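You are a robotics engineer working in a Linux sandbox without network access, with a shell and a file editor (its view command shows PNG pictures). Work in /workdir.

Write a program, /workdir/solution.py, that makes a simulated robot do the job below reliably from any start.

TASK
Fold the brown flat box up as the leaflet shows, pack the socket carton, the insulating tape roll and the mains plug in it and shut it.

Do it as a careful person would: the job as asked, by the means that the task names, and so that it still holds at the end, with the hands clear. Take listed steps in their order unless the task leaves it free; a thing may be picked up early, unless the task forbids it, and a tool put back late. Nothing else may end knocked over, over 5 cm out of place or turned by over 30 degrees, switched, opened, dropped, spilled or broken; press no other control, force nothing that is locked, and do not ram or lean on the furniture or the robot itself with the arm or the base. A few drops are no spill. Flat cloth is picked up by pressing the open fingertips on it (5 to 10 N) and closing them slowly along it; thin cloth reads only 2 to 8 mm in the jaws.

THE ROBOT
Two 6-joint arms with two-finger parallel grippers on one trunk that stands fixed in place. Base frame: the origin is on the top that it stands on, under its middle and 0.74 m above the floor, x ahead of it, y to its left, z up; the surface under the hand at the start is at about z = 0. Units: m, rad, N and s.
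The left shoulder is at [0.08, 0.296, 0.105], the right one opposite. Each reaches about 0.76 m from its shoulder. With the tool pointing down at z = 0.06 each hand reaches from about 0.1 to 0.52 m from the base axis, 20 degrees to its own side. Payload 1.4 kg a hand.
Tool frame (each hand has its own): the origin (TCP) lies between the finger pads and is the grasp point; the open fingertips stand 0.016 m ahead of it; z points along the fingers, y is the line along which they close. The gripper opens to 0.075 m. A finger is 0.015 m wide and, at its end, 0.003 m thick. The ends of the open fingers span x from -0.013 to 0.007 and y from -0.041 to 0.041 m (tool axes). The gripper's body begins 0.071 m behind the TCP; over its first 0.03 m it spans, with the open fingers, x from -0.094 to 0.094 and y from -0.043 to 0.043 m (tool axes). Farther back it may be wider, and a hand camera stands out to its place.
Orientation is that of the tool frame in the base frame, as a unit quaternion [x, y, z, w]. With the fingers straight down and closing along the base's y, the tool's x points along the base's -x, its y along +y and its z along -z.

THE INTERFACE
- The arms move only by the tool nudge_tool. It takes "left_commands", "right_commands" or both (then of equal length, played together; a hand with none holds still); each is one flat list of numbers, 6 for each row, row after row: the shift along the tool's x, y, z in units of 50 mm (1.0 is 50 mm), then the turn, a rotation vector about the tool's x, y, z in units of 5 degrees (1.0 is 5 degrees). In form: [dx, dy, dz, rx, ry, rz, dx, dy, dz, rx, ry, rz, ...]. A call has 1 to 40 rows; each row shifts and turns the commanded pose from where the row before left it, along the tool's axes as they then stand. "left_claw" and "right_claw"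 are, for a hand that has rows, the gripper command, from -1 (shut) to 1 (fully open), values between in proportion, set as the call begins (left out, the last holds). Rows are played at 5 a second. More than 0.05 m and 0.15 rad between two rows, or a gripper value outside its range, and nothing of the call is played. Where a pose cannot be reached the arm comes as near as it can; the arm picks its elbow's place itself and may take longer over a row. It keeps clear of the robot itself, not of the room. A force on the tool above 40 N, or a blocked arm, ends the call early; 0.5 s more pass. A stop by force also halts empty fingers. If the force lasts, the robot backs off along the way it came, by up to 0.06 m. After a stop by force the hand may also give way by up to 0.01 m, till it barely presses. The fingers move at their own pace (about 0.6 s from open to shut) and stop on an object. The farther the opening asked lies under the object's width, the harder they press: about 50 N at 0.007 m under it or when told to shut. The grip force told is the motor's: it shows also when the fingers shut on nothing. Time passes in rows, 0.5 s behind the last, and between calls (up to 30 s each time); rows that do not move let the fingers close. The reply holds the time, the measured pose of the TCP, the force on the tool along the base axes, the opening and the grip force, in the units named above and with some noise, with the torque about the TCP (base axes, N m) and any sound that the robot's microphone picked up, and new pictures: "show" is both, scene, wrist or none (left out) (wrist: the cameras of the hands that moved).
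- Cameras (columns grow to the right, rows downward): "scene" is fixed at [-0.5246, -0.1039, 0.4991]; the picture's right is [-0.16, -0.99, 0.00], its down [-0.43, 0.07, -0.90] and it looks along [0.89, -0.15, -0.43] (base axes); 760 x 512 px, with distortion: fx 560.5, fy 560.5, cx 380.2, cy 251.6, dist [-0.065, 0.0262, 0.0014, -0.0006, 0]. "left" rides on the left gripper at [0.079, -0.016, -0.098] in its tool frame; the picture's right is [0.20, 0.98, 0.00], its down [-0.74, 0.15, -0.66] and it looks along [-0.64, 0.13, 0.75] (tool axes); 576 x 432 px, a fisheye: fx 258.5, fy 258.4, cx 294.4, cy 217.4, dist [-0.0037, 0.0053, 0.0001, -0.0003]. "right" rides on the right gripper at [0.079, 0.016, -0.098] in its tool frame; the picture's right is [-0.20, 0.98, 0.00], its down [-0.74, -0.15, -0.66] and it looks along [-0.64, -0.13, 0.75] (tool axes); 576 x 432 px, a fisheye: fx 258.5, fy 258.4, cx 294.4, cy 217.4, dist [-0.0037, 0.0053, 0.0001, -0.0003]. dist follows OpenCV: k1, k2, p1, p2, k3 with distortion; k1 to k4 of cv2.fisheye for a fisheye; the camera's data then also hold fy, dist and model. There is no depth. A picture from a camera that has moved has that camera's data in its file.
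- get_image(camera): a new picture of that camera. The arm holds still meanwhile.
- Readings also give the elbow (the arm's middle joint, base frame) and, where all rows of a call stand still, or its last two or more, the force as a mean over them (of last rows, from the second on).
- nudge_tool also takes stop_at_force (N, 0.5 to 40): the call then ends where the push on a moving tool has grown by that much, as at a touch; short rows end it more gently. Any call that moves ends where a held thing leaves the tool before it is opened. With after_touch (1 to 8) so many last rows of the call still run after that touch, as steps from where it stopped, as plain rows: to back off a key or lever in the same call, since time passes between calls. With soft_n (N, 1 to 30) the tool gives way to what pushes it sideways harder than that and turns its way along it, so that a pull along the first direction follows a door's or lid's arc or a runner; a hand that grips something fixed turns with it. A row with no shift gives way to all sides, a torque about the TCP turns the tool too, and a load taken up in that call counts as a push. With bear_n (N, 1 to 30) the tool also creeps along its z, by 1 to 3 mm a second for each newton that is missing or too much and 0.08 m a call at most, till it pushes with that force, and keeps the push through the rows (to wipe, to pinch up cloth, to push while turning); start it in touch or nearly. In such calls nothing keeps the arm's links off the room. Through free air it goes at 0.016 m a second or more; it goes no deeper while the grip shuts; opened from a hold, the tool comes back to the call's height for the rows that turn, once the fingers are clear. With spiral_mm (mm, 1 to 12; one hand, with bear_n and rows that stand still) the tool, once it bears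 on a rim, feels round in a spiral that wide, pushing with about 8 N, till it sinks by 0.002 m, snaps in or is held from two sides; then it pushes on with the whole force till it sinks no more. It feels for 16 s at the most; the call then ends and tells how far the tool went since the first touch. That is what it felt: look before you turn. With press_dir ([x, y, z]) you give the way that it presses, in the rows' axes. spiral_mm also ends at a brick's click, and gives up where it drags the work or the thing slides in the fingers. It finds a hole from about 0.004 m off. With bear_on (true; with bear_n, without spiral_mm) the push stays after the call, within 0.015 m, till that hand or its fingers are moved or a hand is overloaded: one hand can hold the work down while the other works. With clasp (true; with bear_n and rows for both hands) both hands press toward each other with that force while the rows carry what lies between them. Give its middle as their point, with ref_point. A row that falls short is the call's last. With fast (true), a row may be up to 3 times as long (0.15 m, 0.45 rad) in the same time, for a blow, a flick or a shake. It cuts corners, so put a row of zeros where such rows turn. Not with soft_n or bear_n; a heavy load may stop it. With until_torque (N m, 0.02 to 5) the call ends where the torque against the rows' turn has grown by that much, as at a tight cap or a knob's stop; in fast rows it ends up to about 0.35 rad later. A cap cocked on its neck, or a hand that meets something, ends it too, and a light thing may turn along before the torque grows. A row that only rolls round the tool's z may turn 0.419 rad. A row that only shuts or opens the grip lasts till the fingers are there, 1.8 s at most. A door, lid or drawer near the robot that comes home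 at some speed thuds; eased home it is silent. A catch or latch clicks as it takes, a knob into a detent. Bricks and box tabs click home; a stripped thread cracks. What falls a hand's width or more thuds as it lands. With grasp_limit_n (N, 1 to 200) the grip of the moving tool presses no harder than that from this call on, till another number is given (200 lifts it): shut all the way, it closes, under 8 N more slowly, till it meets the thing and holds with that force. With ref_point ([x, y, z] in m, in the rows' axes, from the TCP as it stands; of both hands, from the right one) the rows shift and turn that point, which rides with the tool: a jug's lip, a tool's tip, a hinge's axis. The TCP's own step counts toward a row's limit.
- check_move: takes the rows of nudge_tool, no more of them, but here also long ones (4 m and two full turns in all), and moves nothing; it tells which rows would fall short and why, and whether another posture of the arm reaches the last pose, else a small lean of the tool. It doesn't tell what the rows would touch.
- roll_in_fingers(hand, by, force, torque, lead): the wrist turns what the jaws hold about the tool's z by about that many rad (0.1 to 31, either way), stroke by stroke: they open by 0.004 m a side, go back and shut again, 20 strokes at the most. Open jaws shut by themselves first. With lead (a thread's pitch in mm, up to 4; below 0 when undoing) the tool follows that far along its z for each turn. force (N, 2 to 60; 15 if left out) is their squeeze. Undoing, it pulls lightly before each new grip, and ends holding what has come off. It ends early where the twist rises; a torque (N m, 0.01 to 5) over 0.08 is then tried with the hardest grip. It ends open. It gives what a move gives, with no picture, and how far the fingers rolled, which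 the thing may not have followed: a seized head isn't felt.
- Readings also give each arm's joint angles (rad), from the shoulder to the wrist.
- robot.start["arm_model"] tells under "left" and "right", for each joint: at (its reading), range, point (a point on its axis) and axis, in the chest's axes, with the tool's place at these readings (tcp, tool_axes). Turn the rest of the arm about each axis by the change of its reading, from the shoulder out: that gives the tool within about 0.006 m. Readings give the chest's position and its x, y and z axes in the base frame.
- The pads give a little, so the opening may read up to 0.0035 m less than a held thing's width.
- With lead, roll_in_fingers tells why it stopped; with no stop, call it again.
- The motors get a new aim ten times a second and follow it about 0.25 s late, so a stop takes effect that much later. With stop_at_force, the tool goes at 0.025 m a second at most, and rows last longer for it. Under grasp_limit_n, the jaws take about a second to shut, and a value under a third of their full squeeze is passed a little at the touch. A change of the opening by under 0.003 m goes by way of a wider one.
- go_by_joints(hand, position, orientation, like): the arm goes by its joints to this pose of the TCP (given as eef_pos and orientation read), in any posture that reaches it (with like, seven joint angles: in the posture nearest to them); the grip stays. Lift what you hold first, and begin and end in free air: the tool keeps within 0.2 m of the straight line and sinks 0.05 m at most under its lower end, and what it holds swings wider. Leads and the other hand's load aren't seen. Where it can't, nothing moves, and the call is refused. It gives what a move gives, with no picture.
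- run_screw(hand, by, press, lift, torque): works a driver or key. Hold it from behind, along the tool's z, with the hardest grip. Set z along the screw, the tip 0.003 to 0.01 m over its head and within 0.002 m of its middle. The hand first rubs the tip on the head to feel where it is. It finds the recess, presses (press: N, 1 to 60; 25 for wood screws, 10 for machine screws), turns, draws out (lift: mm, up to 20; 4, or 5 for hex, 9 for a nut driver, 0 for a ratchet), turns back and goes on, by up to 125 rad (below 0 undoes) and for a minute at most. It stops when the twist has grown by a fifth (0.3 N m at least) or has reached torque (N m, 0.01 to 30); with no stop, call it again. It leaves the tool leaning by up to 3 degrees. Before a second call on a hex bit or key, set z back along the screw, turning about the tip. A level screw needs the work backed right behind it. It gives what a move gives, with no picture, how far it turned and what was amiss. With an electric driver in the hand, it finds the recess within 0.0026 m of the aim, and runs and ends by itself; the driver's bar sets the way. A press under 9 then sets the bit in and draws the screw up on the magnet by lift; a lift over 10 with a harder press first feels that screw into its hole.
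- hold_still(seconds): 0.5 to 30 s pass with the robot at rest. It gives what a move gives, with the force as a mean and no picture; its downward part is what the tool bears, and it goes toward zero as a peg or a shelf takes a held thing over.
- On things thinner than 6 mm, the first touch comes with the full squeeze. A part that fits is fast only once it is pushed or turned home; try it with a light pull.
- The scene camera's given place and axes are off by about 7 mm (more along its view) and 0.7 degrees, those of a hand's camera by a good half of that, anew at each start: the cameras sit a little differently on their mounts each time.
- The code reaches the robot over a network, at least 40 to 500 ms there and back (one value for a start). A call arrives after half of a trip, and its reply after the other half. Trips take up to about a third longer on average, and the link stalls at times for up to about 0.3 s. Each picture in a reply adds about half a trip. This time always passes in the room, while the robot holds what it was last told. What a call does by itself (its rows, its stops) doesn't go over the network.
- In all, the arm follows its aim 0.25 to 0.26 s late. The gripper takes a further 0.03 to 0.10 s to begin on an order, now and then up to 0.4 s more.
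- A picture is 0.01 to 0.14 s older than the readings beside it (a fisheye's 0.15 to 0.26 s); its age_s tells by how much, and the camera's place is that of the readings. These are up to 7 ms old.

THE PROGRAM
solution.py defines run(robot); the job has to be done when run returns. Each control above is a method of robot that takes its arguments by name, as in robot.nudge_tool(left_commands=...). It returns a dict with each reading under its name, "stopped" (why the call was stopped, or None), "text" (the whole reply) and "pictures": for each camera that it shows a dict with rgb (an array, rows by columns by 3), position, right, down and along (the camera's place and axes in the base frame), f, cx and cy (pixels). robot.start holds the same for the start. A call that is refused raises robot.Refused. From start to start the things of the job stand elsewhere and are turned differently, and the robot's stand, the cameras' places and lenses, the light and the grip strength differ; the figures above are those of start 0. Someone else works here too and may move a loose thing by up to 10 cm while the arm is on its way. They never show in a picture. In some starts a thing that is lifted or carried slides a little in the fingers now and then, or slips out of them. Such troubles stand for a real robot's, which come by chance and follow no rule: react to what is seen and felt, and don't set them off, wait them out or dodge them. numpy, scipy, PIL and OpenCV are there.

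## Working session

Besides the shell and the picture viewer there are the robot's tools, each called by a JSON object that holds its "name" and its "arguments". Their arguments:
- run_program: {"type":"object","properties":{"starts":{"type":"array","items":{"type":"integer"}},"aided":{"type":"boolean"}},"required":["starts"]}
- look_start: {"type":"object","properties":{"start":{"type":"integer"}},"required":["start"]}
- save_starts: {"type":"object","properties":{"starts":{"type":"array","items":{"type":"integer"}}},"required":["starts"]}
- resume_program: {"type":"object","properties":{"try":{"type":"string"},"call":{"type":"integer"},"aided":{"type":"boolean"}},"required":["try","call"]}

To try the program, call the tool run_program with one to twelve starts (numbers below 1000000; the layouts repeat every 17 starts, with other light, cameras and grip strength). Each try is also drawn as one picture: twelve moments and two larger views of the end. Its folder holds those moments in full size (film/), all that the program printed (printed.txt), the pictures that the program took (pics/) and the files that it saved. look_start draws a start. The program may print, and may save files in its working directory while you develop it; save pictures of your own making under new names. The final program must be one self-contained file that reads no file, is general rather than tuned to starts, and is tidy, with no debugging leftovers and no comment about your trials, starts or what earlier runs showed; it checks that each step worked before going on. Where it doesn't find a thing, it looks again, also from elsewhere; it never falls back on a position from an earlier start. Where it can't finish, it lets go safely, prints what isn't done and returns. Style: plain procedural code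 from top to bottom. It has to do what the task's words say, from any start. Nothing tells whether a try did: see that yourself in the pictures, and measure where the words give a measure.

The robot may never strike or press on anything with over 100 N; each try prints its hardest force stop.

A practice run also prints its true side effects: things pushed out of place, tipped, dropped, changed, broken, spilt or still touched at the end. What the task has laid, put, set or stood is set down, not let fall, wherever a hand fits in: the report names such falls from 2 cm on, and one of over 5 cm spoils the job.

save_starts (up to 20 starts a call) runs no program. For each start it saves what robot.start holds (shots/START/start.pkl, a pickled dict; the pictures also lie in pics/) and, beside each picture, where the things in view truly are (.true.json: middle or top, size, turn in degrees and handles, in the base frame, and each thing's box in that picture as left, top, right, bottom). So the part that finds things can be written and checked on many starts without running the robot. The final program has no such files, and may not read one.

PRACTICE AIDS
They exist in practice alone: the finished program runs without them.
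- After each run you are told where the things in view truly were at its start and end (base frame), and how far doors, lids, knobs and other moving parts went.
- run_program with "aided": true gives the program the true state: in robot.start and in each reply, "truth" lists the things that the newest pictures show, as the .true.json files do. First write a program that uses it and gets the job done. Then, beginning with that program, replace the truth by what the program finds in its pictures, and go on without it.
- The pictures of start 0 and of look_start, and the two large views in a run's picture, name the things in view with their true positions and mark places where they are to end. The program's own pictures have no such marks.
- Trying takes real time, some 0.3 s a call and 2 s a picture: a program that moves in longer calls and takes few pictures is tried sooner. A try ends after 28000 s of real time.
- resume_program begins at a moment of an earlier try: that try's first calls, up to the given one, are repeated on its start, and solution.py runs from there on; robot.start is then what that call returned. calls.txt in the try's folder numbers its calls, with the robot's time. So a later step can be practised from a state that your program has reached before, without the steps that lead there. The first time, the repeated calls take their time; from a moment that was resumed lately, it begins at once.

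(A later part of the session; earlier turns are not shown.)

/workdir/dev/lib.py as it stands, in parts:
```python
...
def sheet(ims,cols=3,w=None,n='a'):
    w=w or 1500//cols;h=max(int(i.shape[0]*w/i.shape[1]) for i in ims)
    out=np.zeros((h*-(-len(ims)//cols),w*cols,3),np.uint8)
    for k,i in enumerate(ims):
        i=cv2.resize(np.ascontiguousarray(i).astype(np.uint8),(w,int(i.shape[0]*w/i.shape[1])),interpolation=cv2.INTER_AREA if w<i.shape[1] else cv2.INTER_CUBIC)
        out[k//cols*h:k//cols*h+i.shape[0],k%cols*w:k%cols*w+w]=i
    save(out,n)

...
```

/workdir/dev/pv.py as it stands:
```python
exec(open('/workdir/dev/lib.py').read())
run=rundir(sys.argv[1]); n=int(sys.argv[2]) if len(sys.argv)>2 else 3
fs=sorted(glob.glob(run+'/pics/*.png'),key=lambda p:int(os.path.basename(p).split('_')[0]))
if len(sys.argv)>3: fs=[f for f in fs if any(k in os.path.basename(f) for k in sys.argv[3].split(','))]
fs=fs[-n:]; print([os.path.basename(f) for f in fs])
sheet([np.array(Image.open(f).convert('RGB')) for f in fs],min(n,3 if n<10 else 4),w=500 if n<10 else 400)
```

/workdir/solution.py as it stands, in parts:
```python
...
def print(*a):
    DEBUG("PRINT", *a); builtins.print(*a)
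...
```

{"name": "run_program", "arguments": {"starts": [21,23], "aided": true}}

```text
start 21: the program ran to its end; ended at 322 s after 172 calls; force stops 0; side effects: none; picture: runs/086_start21/film.png
truly, at the start (base frame, m): brown flat box middle [0.195, -0.051, 0.002], turned 129.0 degrees; socket carton middle [0.341, -0.213, 0.013], turned 111.0 degrees; brown flat box inside top [0.194, -0.052, 0.003], turned 129.0 degrees; insulating tape roll middle [0.355, 0.204, 0.009], turned 146.0 degrees; mains plug middle [0.14, 0.195, 0.01], turned -164.0 degrees; brown flat box left side middle [0.266, -0.14, 0.002], turned to 0.0 degrees (shut 90.0, open 0.0); brown flat box left front ear middle [0.334, -0.086, 0.002], turned to -0.0 degrees (shut 90.0, open 0.0); brown flat box left back ear middle [0.201, -0.192, 0.002], turned to 0.0 degrees (shut 90.0, open 0.0); brown flat box left lid wing middle [0.13, -0.235, 0.002], turned to 0.0 degrees (shut 90.0, open 0.0); brown flat box inner wall middle [0.301, 0.034, 0.002], turned to 0.0 degrees (shut 90.0, open 0.0); brown flat box right front ear middle [0.191, 0.092, 0.002], turned to -0.0 degrees (shut 90.0, open 0.0); brown flat box wall top middle [0.281, 0.018, 0.002], turned to -0.0 degrees (shut 90.0, open 0.0); brown flat box front wall middle [0.261, 0.002, 0.002], turned to -0.0 degrees (shut 90.0, open 0.0); brown flat box back wall middle [0.129, -0.103, 0.002], turned to -0.0 degrees (shut 90.0, open 0.0); brown flat box lid middle [0.067, -0.153, 0.002], turned to -0.0 degrees (shut 90.0, open 0.0); brown flat box right side middle [0.124, 0.038, 0.002], turned to 0.0 degrees (shut 90.0, open 0.0)
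truly, at the end (base frame, m): brown flat box middle [0.249, 0.005, 0.002], turned 93.0 degrees; socket carton middle [0.218, -0.336, 0.013], turned 38.0 degrees; brown flat box inside top [0.247, 0.005, 0.003], turned 93.0 degrees; insulating tape roll middle [0.225, 0.334, 0.009], turned 124.0 degrees; mains plug middle [0.31, 0.337, 0.01], turned 140.0 degrees; brown flat box right front ear middle [0.329, 0.124, 0.002], turned to 0.1 degrees (shut 90.0, open 0.0); brown flat box right side middle [0.243, 0.119, 0.002], turned to 0.2 degrees (shut 90.0, open 0.0); brown flat box left side middle [0.255, -0.109, 0.002], turned to 0.2 degrees (shut 90.0, open 0.0); brown flat box left front ear middle [0.341, -0.104, 0.002], turned to 0.1 degrees (shut 90.0, open 0.0); brown flat box left back ear middle [0.171, -0.113, 0.002], turned to 0.1 degrees (shut 90.0, open 0.0); brown flat box right back ear middle [0.159, 0.115, 0.002], turned to 0.3 degrees (shut 90.0, open 0.0); brown flat box front wall middle [0.333, 0.01, 0.002], turned to 0.2 degrees (shut 90.0, open 0.0); brown flat box wall top middle [0.359, 0.011, 0.002], turned to 0.1 degrees (shut 90.0, open 0.0); brown flat box inner wall middle [0.384, 0.012, 0.002], turned to 0.0 degrees (shut 90.0, open 0.0); brown flat box left lid wing middle [0.088, -0.107, 0.002], turned to 0.0 degrees (shut 90.0, open 0.0); brown flat box right lid wing middle [0.078, 0.1, 0.002], turned to 0.0 degrees (shut 90.0, open 0.0)
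truly, parts that move: brown flat box left side turns from 90 (shut) to 0 (open) degrees: 0 at the start, 0 to 0.2 on the way, 0.2 at the end; brown flat box left front ear turns from 90 (shut) to 0 (open) degrees: -0 at the start, -0 to 0.1 on the way, 0.1 at the end; brown flat box left back ear turns from 90 (shut) to 0 (open) degrees: 0 at the start, 0 to 0.1 on the way, 0.1 at the end; brown flat box left lid wing turns from 90 (shut) to 0 (open) degrees: 0 at the start, 0 to 0 on the way, 0 at the end; brown flat box inner wall turns from 90 (shut) to 0 (open) degrees: 0 at the start, 0 to 0 on the way, 0 at the end; brown flat box right front ear turns from 90 (shut) to 0 (open) degrees: -0 at the start, -0 to 0.1 on the way, 0.1 at the end; brown flat box wall top turns from 90 (shut) to 0 (open) degrees: -0 at the start, -0 to 0.1 on the way, 0.1 at the end; brown flat box front wall turns from 90 (shut) to 0 (open) degrees: -0 at the start, -0 to 0.2 on the way, 0.2 at the end
The box is folded, packed and shut.

start 23: the program ran to its end; ended at 265 s after 144 calls; force stops 0; side effects: none; picture: runs/086_start23/film.png
truly, at the start (base frame, m): brown flat box middle [0.25, -0.032, 0.002], turned 114.0 degrees; socket carton middle [0.262, -0.412, 0.013], turned -134.0 degrees; brown flat box inside top [0.248, -0.033, 0.003], turned 114.0 degrees; insulating tape roll middle [0.304, 0.182, 0.009], turned -113.0 degrees; mains plug middle [0.171, 0.202, 0.01], turned 178.0 degrees; brown flat box left side middle [0.295, -0.137, 0.002], turned to 0.0 degrees (shut 90.0, open 0.0); brown flat box left front ear middle [0.375, -0.102, 0.002], turned to -0.0 degrees (shut 90.0, open 0.0); brown flat box right front ear middle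 [0.283, 0.107, 0.002], turned to -0.0 degrees (shut 90.0, open 0.0); brown flat box left back ear middle [0.219, -0.17, 0.002], turned to 0.0 degrees (shut 90.0, open 0.0); brown flat box inner wall middle [0.374, 0.022, 0.002], turned to 0.0 degrees (shut 90.0, open 0.0); brown flat box left lid wing middle [0.139, -0.194, 0.002], turned to 0.0 degrees (shut 90.0, open 0.0); brown flat box wall top middle [0.351, 0.012, 0.002], turned to -0.0 degrees (shut 90.0, open 0.0); brown flat box right side middle [0.204, 0.072, 0.002], turned to 0.0 degrees (shut 90.0, open 0.0); brown flat box front wall middle [0.327, 0.001, 0.002], turned to -0.0 degrees (shut 90.0, open 0.0); brown flat box back wall middle [0.172, -0.066, 0.002], turned to -0.0 degrees (shut 90.0, open 0.0); brown flat box lid middle [0.1, -0.098, 0.002], turned to -0.0 degrees (shut 90.0, open 0.0)
truly, at the end (base frame, m): brown flat box middle [0.258, 0.001, 0.002], turned 93.0 degrees; socket carton middle [0.262, -0.412, 0.013], turned -134.0 degrees; brown flat box inside top [0.256, 0.001, 0.003], turned 93.0 degrees; insulating tape roll middle [0.323, 0.329, 0.009], turned -125.0 degrees; mains plug middle [0.23, 0.338, 0.01], turned 139.0 degrees; brown flat box right front ear middle [0.339, 0.119, 0.002], turned to 0.2 degrees (shut 90.0, open 0.0); brown flat box right side middle [0.252, 0.115, 0.002], turned to 0.2 degrees (shut 90.0, open 0.0); brown flat box left side middle [0.263, -0.113, 0.002], turned to 0.2 degrees (shut 90.0, open 0.0); brown flat box left front ear middle [0.35, -0.109, 0.002], turned to 0.0 degrees (shut 90.0, open 0.0); brown flat box left back ear middle [0.18, -0.117, 0.002], turned to 0.2 degrees (shut 90.0, open 0.0); brown flat box right back ear middle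 [0.168, 0.11, 0.002], turned to 0.2 degrees (shut 90.0, open 0.0); brown flat box left lid wing middle [0.097, -0.111, 0.002], turned to 0.0 degrees (shut 90.0, open 0.0); brown flat box front wall middle [0.342, 0.005, 0.002], turned to 0.2 degrees (shut 90.0, open 0.0); brown flat box wall top middle [0.368, 0.006, 0.002], turned to -0.0 degrees (shut 90.0, open 0.0); brown flat box inner wall middle [0.393, 0.008, 0.002], turned to -0.0 degrees (shut 90.0, open 0.0); brown flat box right lid wing middle [0.087, 0.096, 0.002], turned to 0.0 degrees (shut 90.0, open 0.0)
truly, parts that move: brown flat box left side turns from 90 (shut) to 0 (open) degrees: 0 at the start, 0 to 0.2 on the way, 0.2 at the end; brown flat box left front ear turns from 90 (shut) to 0 (open) degrees: -0 at the start, -0 to -0 on the way, 0 at the end; brown flat box right front ear turns from 90 (shut) to 0 (open) degrees: -0 at the start, -0 to 0.2 on the way, 0.2 at the end; brown flat box left back ear turns from 90 (shut) to 0 (open) degrees: 0 at the start, 0 to 0.2 on the way, 0.2 at the end; brown flat box inner wall turns from 90 (shut) to 0 (open) degrees: 0 at the start, 0 to 0 on the way, -0 at the end; brown flat box left lid wing turns from 90 (shut) to 0 (open) degrees: 0 at the start, 0 to 0 on the way, 0 at the end; brown flat box wall top turns from 90 (shut) to 0 (open) degrees: -0 at the start, -0 to -0 on the way, -0 at the end; brown flat box right side turns from 90 (shut) to 0 (open) degrees: 0 at the start, 0 to 0.2 on the way, 0.2 at the end
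The box is folded, packed and shut.
```

```bash
cd /workdir && for s in 21 23; do grep -vE "item|held|put" runs/086_start$s/log.txt | cut -c1-170; done; head -5 runs/085_start21/calls.txt | cut -c1-200
```

```text
MARK prepare(0,) 0 t 0.0
blank [190. -55. 129.] 0.92 [195. -51. 129.]
blank [190. -55. 129.] 0.92 [195. -51. 129.]
survey 21 views llllllllrrrrrrrrrrslr
calib [1.3 1.5 2.3 2.8 2.7 1.9 1.4 2.6 3.2 2.1 3.5 3.1 2.1 2.1 1.7 3.  2.9 2.1 0.6 3.  1.6] [[194.5 -49.5 129.3]]
calib [1.3 1.5 2.3 2.8 2.7 1.9 1.4 2.6 3.2 2.1 3.5 3.1 2.1 2.1 1.7 3.  2.9 2.1 0.6 3.  1.6] [[194.5 -49.5 129.3]]
gauge [-0.5  1.5  0.3]
   ~ 55 socket carton [0.341, -0.213, 0.013] -> [0.367, -0.149, 0.013] 
carry tape roll left [350.5 208.    4. ] [ 0.  0. -1.] [220. 338.   4.] 57
   ~ 62 insulating tape roll [0.355, 0.205, 0.009] -> [0.226, 0.334, 0.04] 1
   ~ 63 insulating tape roll [0.226, 0.334, 0.04] -> [0.225, 0.334, 0.009] 
carry mains plug left [142.5 197.    4. ] [ 0.  0. -1.] [310. 338.   4.] 36
   ~ 77 mains plug [0.14, 0.195, 0.01] -> [0.309, 0.336, 0.045] 1
   ~ 78 mains plug [0.309, 0.336, 0.045] -> [0.31, 0.337, 0.01] 
carry socket carton right [ 367. -148.    4.] [ 0.  0. -1.] [ 220. -338.    4.] 34
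   ~ 89 socket carton [0.367, -0.149, 0.013] -> [0.219, -0.335, 0.045] 
   ~ 90 socket carton [0.219, -0.335, 0.045] -> [0.219, -0.336, 0.013] 
   ~ 97 brown flat box [0.195, -0.051, 0.002] -> [0.242, 0.003, 0.002] 
drag [ 69.4  61.9 -49.1]
blank [240.   5.  99.] 0.9 [241.2   4.7  99.3]
drag [ 12.5  -6.2 -11.2]
blank [245.   5.  99.] 0.9 [244.2   3.7  97.3]
drag [  6.2  -6.2 -11.2]
blank [245.   0.  96.] 0.89 [244.2   2.7  97.3]
drag [ 6.2  0.  -7.5]
blank [250.   5.  93.] 0.9 [248.2   6.8  93.3]
blank [250.   5.  93.] 0.9 [248.2   6.8  93.3]
blank [250.   5.  93.] 0.9 [248.2   6.8  93.3]
survey 22 views llllllllrrrrrrrrrrslrlllllllllrrrrrrrrrrslr
calib [2.  1.7 2.5 2.9 2.3 1.8 1.  3.7 3.3 2.  3.9 3.6 2.3 1.9 1.6 2.5 3.8 1.6 0.9 3.2 1.6 2.2 2.  3.7 2.7 1.3 2.2 1.9 2.3 3.9 3.4 2.5 2.4 1.3 2.6 1.2 2.  2.5 2.8 2.3 0.6
 [247.7   6.8  93.6]]
calib [2.  1.7 2.5 2.9 2.3 1.8 1.  3.7 3.3 2.  3.9 3.6 2.3 1.9 1.6 2.5 3.8 1.6 0.9 3.2 1.6 2.2 2.  3.7 2.7 1.3 2.2 1.9 2.3 3.9 3.4 2.5 2.4 1.3 2.6 1.2 2.  2.5 2.8 2.3 0.6
 [247.7   6.8  93.6]]
gauge [-1.3  1.8  0.6]
PRINT The box is folded, packed and shut.
MARK end 172 t 322.3
MARK prepare(0,) 0 t 0.0
blank [235. -30. 114.] 0.96 [250. -32. 114.]
   ! 25 [('left hand out of reach, approached as far as the arm can', "row 4 (row 4: the arm would meet the robot's body; short by 0.014 m and 0.035 rad)")]
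blank [235. -30. 114.] 0.96 [250. -32. 114.]
survey 22 views lllllllllrrrrrrrrrrslr
calib [2.5 1.9 1.6 2.3 2.  1.7 1.4 2.2 1.9 2.5 2.2 5.4 2.1 2.6 2.2 2.1 1.9 1.6 1.2 1.2 3.  2.2] [[247.5 -26.9 115.1]]
calib [2.5 1.9 1.6 2.3 2.  1.7 1.4 2.2 1.9 2.5 2.2 5.4 2.1 2.6 2.2 2.1 1.9 1.6 1.2 1.2 3.  2.2] [[247.5 -26.9 115.1]]
gauge [-2.5  5.1  1.1]
carry mains plug left [165.  207.    5.5] [-0.2  0.  -1. ] [219.3 338.6   5.5] 36
   ~ 63 mains plug [0.171, 0.202, 0.01] -> [0.228, 0.334, 0.043] 1
   ~ 64 mains plug [0.228, 0.334, 0.043] -> [0.229, 0.335, 0.01] 1
carry tape roll left [294.  190.5   4. ] [ 0.  0. -1.] [310. 338.   4.] 57
   ~ 75 insulating tape roll [0.304, 0.182, 0.009] -> [0.325, 0.329, 0.041] 
   ~ 76 insulating tape roll [0.325, 0.329, 0.041] -> [0.323, 0.329, 0.009] 
   ~ 83 brown flat box [0.25, -0.032, 0.002] -> [0.256, -0.003, 0.002] 
drag [  3.1  33.6 -31.4]
blank [250.   0.  99.] 0.91 [253.    2.3  98.1]
drag [  0.    0.  -11.2]
blank [255.   5.  93.] 0.91 [254.9   6.3  94.1]
blank [255.   5.  93.] 0.92 [254.9   6.3  94.1]
blank [255.   5.  93.] 0.91 [254.9   6.3  94.1]
survey 22 views lllllllllrrrrrrrrrrslrlllllllllrrrrrrrrrrslr
calib [2.1 2.1 1.7 2.5 1.9 1.7 1.2 2.6 2.7 2.6 1.8 5.6 2.  2.5 2.  2.1 1.9 2.4 1.5 0.9 3.1 1.9 2.4 5.9 2.3 2.1 1.5 2.1 1.3 3.4 2.7 3.  3.9 2.3 0.8 2.3 1.6 2.1 2.6 2.3 3.7
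 [255.    5.9  94.4]]
calib [2.1 2.1 1.7 2.5 1.9 1.7 1.2 2.6 2.7 2.6 1.8 5.6 2.  2.5 2.  2.1 1.9 2.4 1.5 0.9 3.1 1.9 2.4 5.9 2.3 2.1 1.5 2.1 1.3 3.4 2.7 3.  3.9 2.3 0.8 2.3 1.6 2.1 2.6 2.3 3.7
 [255.    5.9  94.4]]
gauge [-3.   4.9  1.4]
PRINT The box is folded, packed and shut.
MARK end 144 t 265.1
1 1.7 s nudge_tool
2 2.9 s go_by_joints
3 4.3 s hold_still
4 5.4 s go_by_joints
5 6.8 s hold_still
```

View /workdir/runs/085_start21/film.png

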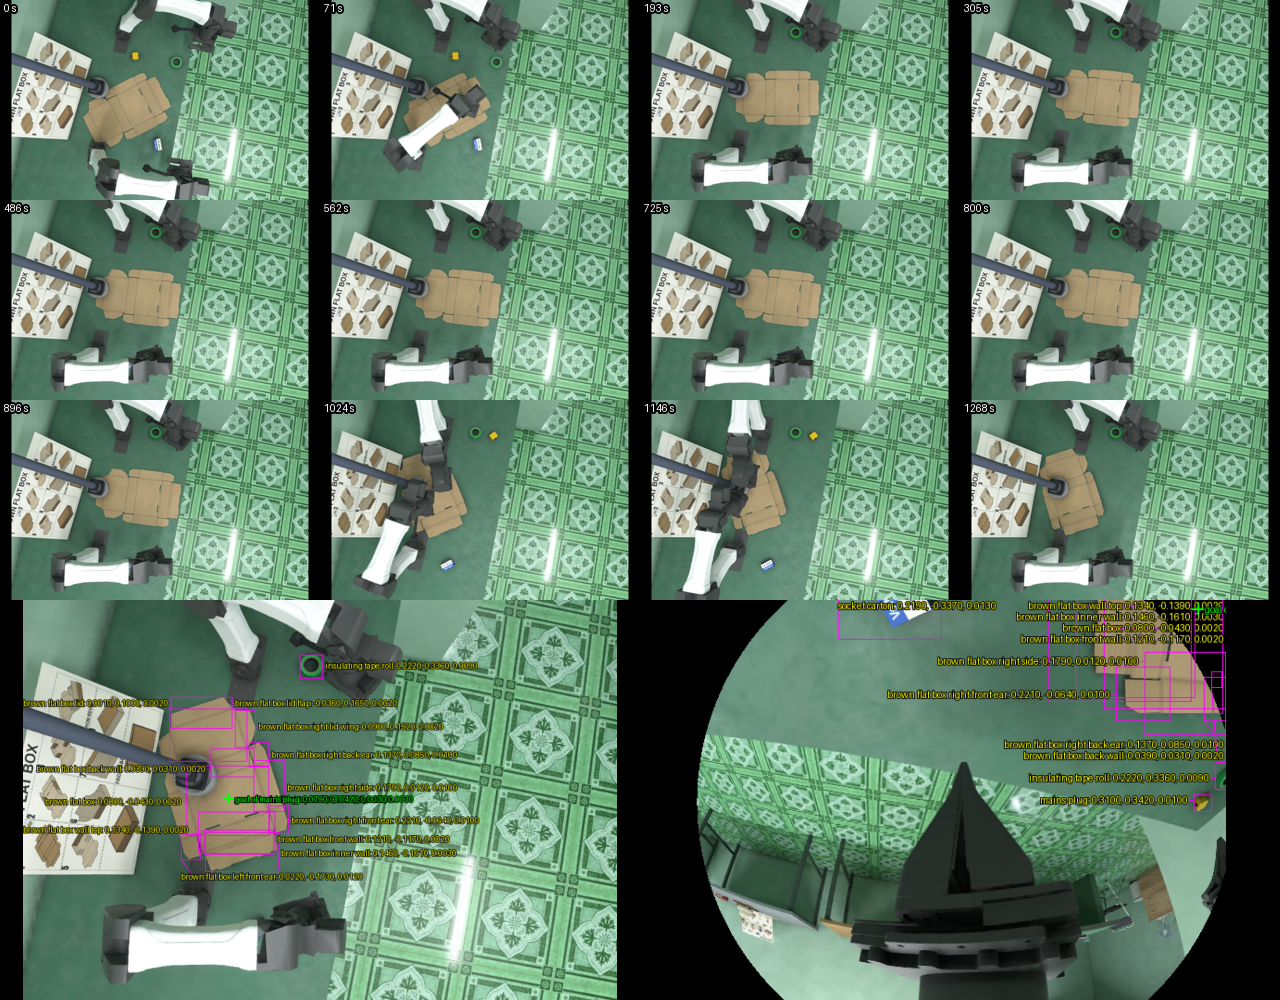

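```bash
cd /workdir && ls runs/085_start21 runs/085_start21/film; awk '$2>880 && $2<1120' runs/085_start21/calls.txt | awk '{printf "%s:%s:%s ", $1,$2,substr($4,1,1); if (NF>4) print $0}' | cut -c1-2500; ls runs/085_start21/pics | grep png | tail -50 | tr '\n' ' '
```

```text
runs/085_start21:
calls.txt
film
film.png
pics
printed.txt
solution.py

runs/085_start21/film:
00_0s.png
01_71s.png
02_193s.png
03_305s.png
04_486s.png
05_562s.png
06_725s.png
07_800s.png
08_896s.png
09_1024s.png
10_1146s.png
11_1268s.png
483:883.4:n 484:883.7:g 485:886.6:n 486:887.0:g 487:890.4:n 488:890.8:g 489:894.6:n 490:895.6:n 491:896.0:g 492:896.7:g 493:897.2:g 494:917.2:n 495:919.7:n 496:923.3:n 497:925.0:n 498:927.3:n 499:929.1:n 500:931.4:n 501:935.0:n 502:960.9:h 503:963.2:n 504:965.6:n 505:969.4:n 506:969.8:g 507:970.3:g 508:970.8:g 509:980.4:n 510:982.9:n 511:986.2:n 512:987.3:n 513:988.4:n 514:989.5:n 515:990.5:n 516:991.6:n 517:1017.5:h 518:1018.6:n 519:1020.4:n 520:1023.9:n 521:1025.1:g 522:1026.5:h 523:1027.7:g 524:1029.1:h 525:1029.5:g 526:1030.0:g 527:1030.6:g 528:1039.5:n 529:1042.1:n 530:1045.6:n 531:1046.7:n 532:1047.8:n 533:1048.9:n 534:1049.9:n 535:1051.1:n 536:1076.9:h 537:1078.0:n 538:1080.5:n 539:1083.0:n 540:1084.3:g 541:1085.8:h 542:1087.0:g 543:1088.5:h 544:1088.8:g 545:1089.3:g 546:1089.9:g 547:1096.6:n 548:1098.0:n 549:1099.6:g 550:1101.1:h 551:1104.6:n 552:1108.2:n 553:1109.3:n 554:1110.4:n 555:1111.4:n 556:1112.6:n 
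465_right.png 470_scene.png 471_left.png 472_right.png 477_scene.png 478_left.png 479_right.png 481_scene.png 482_left.png 483_right.png 485_left.png 487_left.png 489_left.png 491_left.png 493_left.png 495_left.png 497_left.png 499_left.png 501_left.png 504_right.png 507_right.png 509_right.png 511_right.png 513_right.png 515_right.png 517_right.png 519_right.png 521_right.png 523_right.png 526_scene.png 527_left.png 528_right.png 542_scene.png 543_left.png 544_right.png 563_scene.png 564_left.png 565_right.png 584_scene.png 585_left.png 586_right.png 603_scene.png 604_left.png 605_right.png 620_scene.png 621_left.png 622_right.png 638_scene.png 639_left.png 640_right.png 
```

```bash
cd /workdir && python3 - <<'E'
exec(open('dev/lib.py').read())
fs=['481_scene','482_left','483_right','526_scene','527_left','528_right','542_scene','543_left','544_right']
sheet([np.array(Image.open('runs/085_start21/pics/%s.png'%f).convert('RGB')) for f in fs],3,w=440)
E
```

```text
(no output)
```

View /workdir/v/a.png

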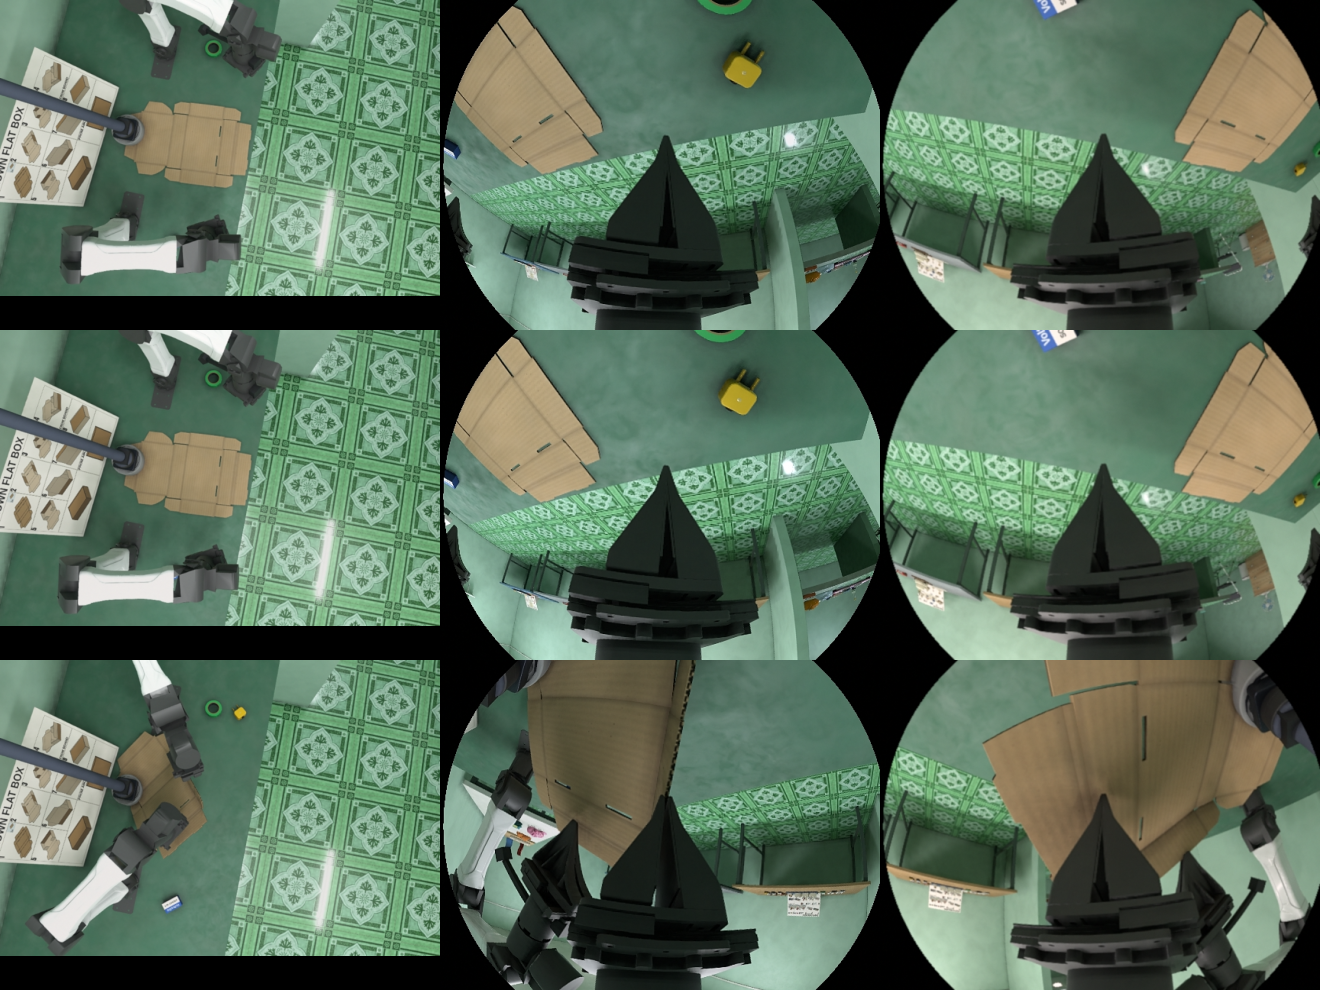

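```bash
cd /workdir && cat > dev/peek.py <<'E'
def run(robot):
    for c in ("scene", "left", "right"):
        r = robot.get_image(camera=c)
    r = robot.hold_still(seconds=0.5)
    with open("log.txt", "w") as f:
        for k, v in r.items():
            if k.endswith(("pos", "force", "opening")): print(k, v, file=f)
E
cp dev/peek.py solution.py
```

```text
(no output)
```

{"name": "resume_program", "arguments": {"try": "085_start21", "call": 503}}

```text
start 21: the program ran to its end; ended at 966 s after 4 calls; force stops 0; side effects: spares box is still touched; spares box right side is still touched; picture: runs/087_start21/film.png
truly, at the start (base frame, m): brown flat box middle [0.195, -0.051, 0.002], turned 129.0 degrees; socket carton middle [0.341, -0.213, 0.013], turned 111.0 degrees; brown flat box inside top [0.194, -0.052, 0.003], turned 129.0 degrees; insulating tape roll middle [0.355, 0.204, 0.009], turned 146.0 degrees; mains plug middle [0.14, 0.195, 0.01], turned -164.0 degrees; brown flat box left side middle [0.266, -0.14, 0.002], turned to 0.0 degrees (shut 90.0, open 0.0); brown flat box left front ear middle [0.334, -0.086, 0.002], turned to -0.0 degrees (shut 90.0, open 0.0); brown flat box left back ear middle [0.201, -0.192, 0.002], turned to 0.0 degrees (shut 90.0, open 0.0); brown flat box left lid wing middle [0.13, -0.235, 0.002], turned to 0.0 degrees (shut 90.0, open 0.0); brown flat box inner wall middle [0.301, 0.034, 0.002], turned to 0.0 degrees (shut 90.0, open 0.0); brown flat box right front ear middle [0.191, 0.092, 0.002], turned to -0.0 degrees (shut 90.0, open 0.0); brown flat box wall top middle [0.281, 0.018, 0.002], turned to -0.0 degrees (shut 90.0, open 0.0); brown flat box front wall middle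 [0.261, 0.002, 0.002], turned to -0.0 degrees (shut 90.0, open 0.0); brown flat box back wall middle [0.129, -0.103, 0.002], turned to -0.0 degrees (shut 90.0, open 0.0); brown flat box lid middle [0.067, -0.153, 0.002], turned to -0.0 degrees (shut 90.0, open 0.0); brown flat box right side middle [0.124, 0.038, 0.002], turned to 0.0 degrees (shut 90.0, open 0.0)
truly, at the end (base frame, m): brown flat box middle [0.249, 0.003, 0.002], turned 94.0 degrees; socket carton middle [0.219, -0.337, 0.013], turned -141.0 degrees; brown flat box inside top [0.247, 0.003, 0.003], turned 94.0 degrees; insulating tape roll middle [0.222, 0.336, 0.009], turned 128.0 degrees; brown flat box right side middle [0.242, 0.111, 0.017], turned to 43.1 degrees (shut 90.0, open 0.0); brown flat box front wall middle [0.333, 0.009, 0.002], turned to 0.1 degrees (shut 90.0, open 0.0); brown flat box right back ear middle [0.158, 0.105, 0.017], turned to 0.2 degrees (shut 90.0, open 0.0); brown flat box left side middle [0.257, -0.111, 0.002], turned to 0.1 degrees (shut 90.0, open 0.0); brown flat box back wall middle [0.165, -0.003, 0.002], turned to 0.1 degrees (shut 90.0, open 0.0); brown flat box right front ear middle [0.328, 0.117, 0.017], turned to 0.0 degrees (shut 90.0, open 0.0); brown flat box wall top middle [0.359, 0.011, 0.002], turned to 0.1 degrees (shut 90.0, open 0.0); brown flat box left front ear middle [0.343, -0.105, 0.002], turned to 0.0 degrees (shut 90.0, open 0.0); brown flat box left back ear middle [0.173, -0.116, 0.002], turned to 0.1 degrees (shut 90.0, open 0.0); brown flat box inner wall middle [0.384, 0.012, 0.002], turned to -0.0 degrees (shut 90.0, open 0.0); brown flat box lid middle [0.086, -0.008, 0.002], turned to -0.1 degrees (shut 90.0, open 0.0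); brown flat box right lid wing middle [0.076, 0.095, 0.002], turned to 0.0 degrees (shut 90.0, open 0.0)
truly, parts that move: brown flat box left side turns from 90 (shut) to 0 (open) degrees: 0 at the start, 0 to 0.1 on the way, 0.1 at the end; brown flat box left front ear turns from 90 (shut) to 0 (open) degrees: -0 at the start, -0 to 0.1 on the way, 0 at the end; brown flat box left back ear turns from 90 (shut) to 0 (open) degrees: 0 at the start, 0 to 0.1 on the way, 0.1 at the end; brown flat box left lid wing turns from 90 (shut) to 0 (open) degrees: 0 at the start, 0 to 0 on the way, 0 at the end; brown flat box inner wall turns from 90 (shut) to 0 (open) degrees: 0 at the start, 0 to 0 on the way, -0 at the end; brown flat box right front ear turns from 90 (shut) to 0 (open) degrees: -0 at the start, -0 to 0.1 on the way, 0 at the end; brown flat box wall top turns from 90 (shut) to 0 (open) degrees: -0 at the start, -0 to 0.1 on the way, 0.1 at the end; brown flat box front wall turns from 90 (shut) to 0 (open) degrees: -0 at the start, -0 to 0.1 on the way, 0.1 at the end
```

```bash
cd /workdir && cat runs/087_start21/log.txt; python3 dev/pv.py 087 3; grep -hE "^[0-9]+ (push|lift|top) " runs/08[23]*/log.txt | grep -E "[LR]s=|push [lr]\[-?1[23]" | awk 'NR<=42' | cut -c1-90
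```

```text
left_eef_pos [0.237, 0.128, 0.0491]
left_ft_force [-0.7, 0.7, 1.0]
left_mean force [-0.04, 0.29, 0.64]
left_opening 0.034
left_grasp_force 0.1
right_eef_pos [0.253, -0.0236, 0.0157]
right_ft_force [-0.7, -4.0, 23.3]
right_mean force [-0.18, -3.47, 23.92]
right_opening 0.0
right_grasp_force 42.9
['560_scene.png', '561_left.png', '562_right.png']
139 push l[130 0 20.9] F[17 -5 -0] o34.3 |   
140 lift l[112 -1 55.9] F[7 -2 2] o33.8 | Rs=52  
142 top l[61 0 31.7] F[9 1 9] o33.8 | Rs=138 Rf=-6 Rb=-6  
154 push r[-129 3 19.1] F[-9 -2 -0] o34.2 | Rs=83 Rf=-1 Rb=-1  
155 lift r[-108 2 56.2] F[-2 -1 0] o34.0 | Ls=22  
157 top r[-56 1 34.4] F[-7 2 6] o34.0 | Ls=138 Lf=-6 Lb=-6  
210 push l[-22 -79 -2.8] F[-4 7 22] o0.0 r[-9 -149 19.5] F[0 -13 2] o34.1 | Rs=84  
124 push l[128 3 19.2] F[10 -0 1] o34.3 |   
125 lift l[109 1 55.7] F[8 -4 0] o33.8 | Rs=54  
127 top l[57 -0 33.6] F[6 -3 6] o33.9 | Rs=138 Rf=-6 Rb=-6  
139 push r[-129 1 19.2] F[-16 -4 0] o34.2 | Rs=83 Rf=-1 Rb=-1  
140 lift r[-109 0 56.3] F[-3 -2 1] o33.7 | Ls=26  
142 top r[-61 1 30.5] F[-7 3 8] o33.7 | Ls=137 Lf=-4 Lb=-4  
195 push l[-24 -77 -3.4] F[-6 8 22] o0.0 r[-8 -146 20.0] F[3 -15 0] o34.2 | Rs=83  
135 push l[129 -0 19.8] F[11 -3 -2] o34.2 |   
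136 lift l[112 -1 54.4] F[10 -5 1] o33.8 | Rs=52  
138 top l[59 0 31.5] F[9 1 8] o33.8 | Rs=138 Rf=-6 Rb=-6  
150 push r[-129 3 18.1] F[-13 -1 2] o34.2 | Rs=83 Rf=-1 Rb=-1  
151 lift r[-109 2 55.3] F[-6 -1 -2] o34.0 | Ls=56  
153 top r[-57 1 33.3] F[-6 -2 7] o34.0 | Ls=137 Lf=-4 Lb=-4  
206 push l[-26 -78 -4.5] F[-3 7 24] o0.1 r[-11 -147 19.2] F[0 -13 0] o34.3 | Rs=84  
128 push l[128 1 20.4] F[14 -1 1] o33.9 |   
129 lift l[116 0 49.1] F[11 -3 0] o34.0 | Rs=41  
131 top l[59 -0 31.4] F[10 1 9] o34.1 | Rs=138 Rf=-6 Rb=-6  
143 push r[-129 3 18.0] F[-6 2 1] o34.4 | Rs=83 Rf=-1 Rb=-1  
144 lift r[-105 2 57.1] F[-3 1 1] o33.8 | Ls=20  
146 top r[-56 2 33.7] F[-9 -2 10] o33.9 | Ls=138 Lf=-5 Lb=-5  
199 push l[-23 -77 -2.1] F[-3 5 22] o0.1 r[-12 -146 19.3] F[-1 -10 1] o34.3 | Rs=84  
116 push l[129 1 19.9] F[8 2 2] o34.4 |   
117 lift l[110 0 56.3] F[9 -6 2] o34.2 | Rs=56  
119 top l[59 1 33.4] F[8 -1 9] o33.9 | Rs=138 Rf=-7 Rb=-7  
131 push r[-128 4 19.1] F[-10 1 -0] o34.4 | Rs=84 Rf=-0 Rb=-0  
132 lift r[-110 3 54.4] F[-6 -1 1] o33.7 | Ls=53  
134 top r[-55 -0 35.2] F[-7 0 7] o33.5 | Ls=137 Lf=-4 Lb=-4  
187 push l[-27 -76 -2.4] F[-4 7 23] o0.2 r[-10 -147 19.5] F[-0 -10 1] o34.4 | Rs=84  
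158 push l[129 -1 19.0] F[10 1 1] o34.2 |   
159 lift l[108 -2 56.1] F[8 -6 -0] o34.2 | Rs=56  
161 top l[57 1 31.9] F[10 3 8] o34.2 | Rs=138 Rf=-6 Rb=-6  
173 push r[-129 2 18.7] F[-12 -2 -0] o34.1 | Rs=83 Rf=-1 Rb=-1  
174 lift r[-110 1 54.3] F[-2 5 0] o34.1 | Ls=55  
176 top r[-56 -0 33.8] F[-8 -4 8] o33.9 | Ls=138 Lf=-6 Lb=-6  
229 push l[-22 -79 -3.1] F[-4 6 23] o0.0 r[-10 -147 19.1] F[-3 -3 2] o34.0 | Rs=84  
```

View /workdir/v/a.png

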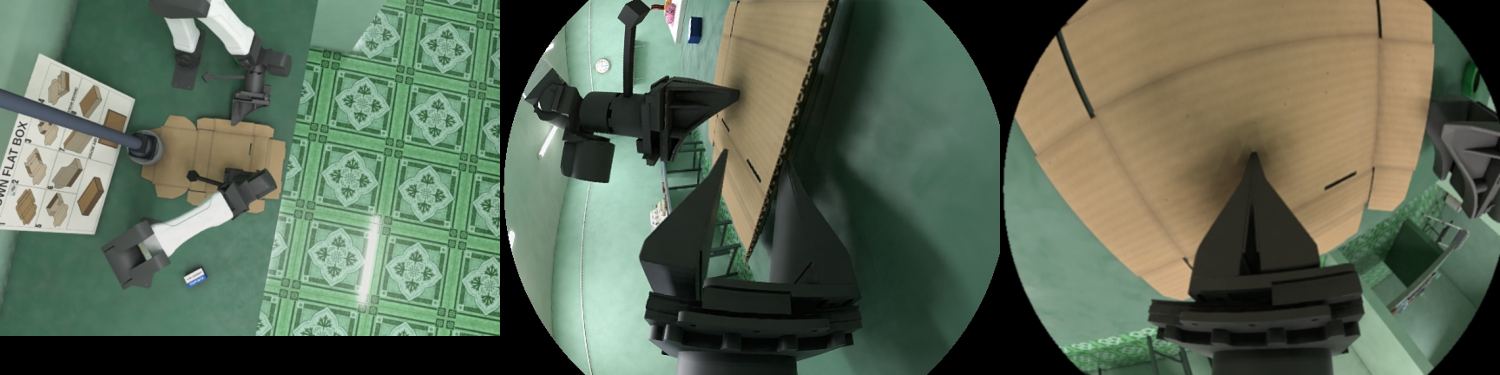

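{"name": "resume_program", "arguments": {"try": "085_start21", "call": 501}}

```text
start 21: the program ran to its end; ended at 938 s after 4 calls; force stops 0; side effects: spares box is still touched; spares box right side is still touched; picture: runs/088_start21/film.png
truly, at the start (base frame, m): brown flat box middle [0.195, -0.051, 0.002], turned 129.0 degrees; socket carton middle [0.341, -0.213, 0.013], turned 111.0 degrees; brown flat box inside top [0.194, -0.052, 0.003], turned 129.0 degrees; insulating tape roll middle [0.355, 0.204, 0.009], turned 146.0 degrees; mains plug middle [0.14, 0.195, 0.01], turned -164.0 degrees; brown flat box left side middle [0.266, -0.14, 0.002], turned to 0.0 degrees (shut 90.0, open 0.0); brown flat box left front ear middle [0.334, -0.086, 0.002], turned to -0.0 degrees (shut 90.0, open 0.0); brown flat box left back ear middle [0.201, -0.192, 0.002], turned to 0.0 degrees (shut 90.0, open 0.0); brown flat box left lid wing middle [0.13, -0.235, 0.002], turned to 0.0 degrees (shut 90.0, open 0.0); brown flat box inner wall middle [0.301, 0.034, 0.002], turned to 0.0 degrees (shut 90.0, open 0.0); brown flat box right front ear middle [0.191, 0.092, 0.002], turned to -0.0 degrees (shut 90.0, open 0.0); brown flat box wall top middle [0.281, 0.018, 0.002], turned to -0.0 degrees (shut 90.0, open 0.0); brown flat box front wall middle [0.261, 0.002, 0.002], turned to -0.0 degrees (shut 90.0, open 0.0); brown flat box back wall middle [0.129, -0.103, 0.002], turned to -0.0 degrees (shut 90.0, open 0.0); brown flat box lid middle [0.067, -0.153, 0.002], turned to -0.0 degrees (shut 90.0, open 0.0); brown flat box right side middle [0.124, 0.038, 0.002], turned to 0.0 degrees (shut 90.0, open 0.0)
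truly, at the end (base frame, m): brown flat box middle [0.249, 0.003, 0.002], turned 94.0 degrees; socket carton middle [0.219, -0.337, 0.013], turned -141.0 degrees; brown flat box inside top [0.247, 0.003, 0.003], turned 94.0 degrees; insulating tape roll middle [0.222, 0.336, 0.009], turned 128.0 degrees; mains plug middle [0.31, 0.342, 0.01], turned 139.0 degrees; brown flat box right side middle [0.242, 0.109, 0.019], turned to 51.7 degrees (shut 90.0, open 0.0); brown flat box right back ear middle [0.158, 0.103, 0.019], turned to 0.2 degrees (shut 90.0, open 0.0); brown flat box front wall middle [0.333, 0.009, 0.002], turned to 0.0 degrees (shut 90.0, open 0.0); brown flat box left side middle [0.257, -0.111, 0.002], turned to 0.1 degrees (shut 90.0, open 0.0); brown flat box back wall middle [0.165, -0.002, 0.002], turned to 0.1 degrees (shut 90.0, open 0.0); brown flat box right front ear middle [0.328, 0.114, 0.019], turned to 0.0 degrees (shut 90.0, open 0.0); brown flat box wall top middle [0.359, 0.011, 0.002], turned to 0.1 degrees (shut 90.0, open 0.0); brown flat box left front ear middle [0.343, -0.105, 0.002], turned to 0.0 degrees (shut 90.0, open 0.0); brown flat box left back ear middle [0.173, -0.116, 0.002], turned to 0.1 degrees (shut 90.0, open 0.0); brown flat box inner wall middle [0.384, 0.013, 0.002], turned to 0.0 degrees (shut 90.0, open 0.0); brown flat box right lid wing middle [0.076, 0.095, 0.002], turned to 0.0 degrees (shut 90.0, open 0.0)
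truly, parts that move: brown flat box left side turns from 90 (shut) to 0 (open) degrees: 0 at the start, 0 to 0.1 on the way, 0.1 at the end; brown flat box left front ear turns from 90 (shut) to 0 (open) degrees: -0 at the start, -0 to 0.1 on the way, 0 at the end; brown flat box left back ear turns from 90 (shut) to 0 (open) degrees: 0 at the start, 0 to 0.1 on the way, 0.1 at the end; brown flat box left lid wing turns from 90 (shut) to 0 (open) degrees: 0 at the start, 0 to 0 on the way, 0 at the end; brown flat box inner wall turns from 90 (shut) to 0 (open) degrees: 0 at the start, 0 to 0 on the way, 0 at the end; brown flat box right front ear turns from 90 (shut) to 0 (open) degrees: -0 at the start, -0 to 0.1 on the way, 0 at the end; brown flat box wall top turns from 90 (shut) to 0 (open) degrees: -0 at the start, -0 to 0.1 on the way, 0.1 at the end; brown flat box front wall turns from 90 (shut) to 0 (open) degrees: -0 at the start, -0 to 0.1 on the way, 0 at the end
```

```bash
cd /workdir && cat runs/088_start21/log.txt; python3 dev/pv.py 088 3
```

```text
left_eef_pos [0.2373, 0.087, 0.0299]
left_ft_force [-3.2, 12.3, 5.9]
left_mean force [-2.5, 11.84, 5.51]
left_opening 0.0344
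left_grasp_force 2.3
right_eef_pos [0.2528, -0.0234, 0.0159]
right_ft_force [-0.8, -4.5, 23.1]
right_mean force [-0.3, -3.99, 23.76]
right_opening 0.0
right_grasp_force 42.9
['558_scene.png', '559_left.png', '560_right.png']
```

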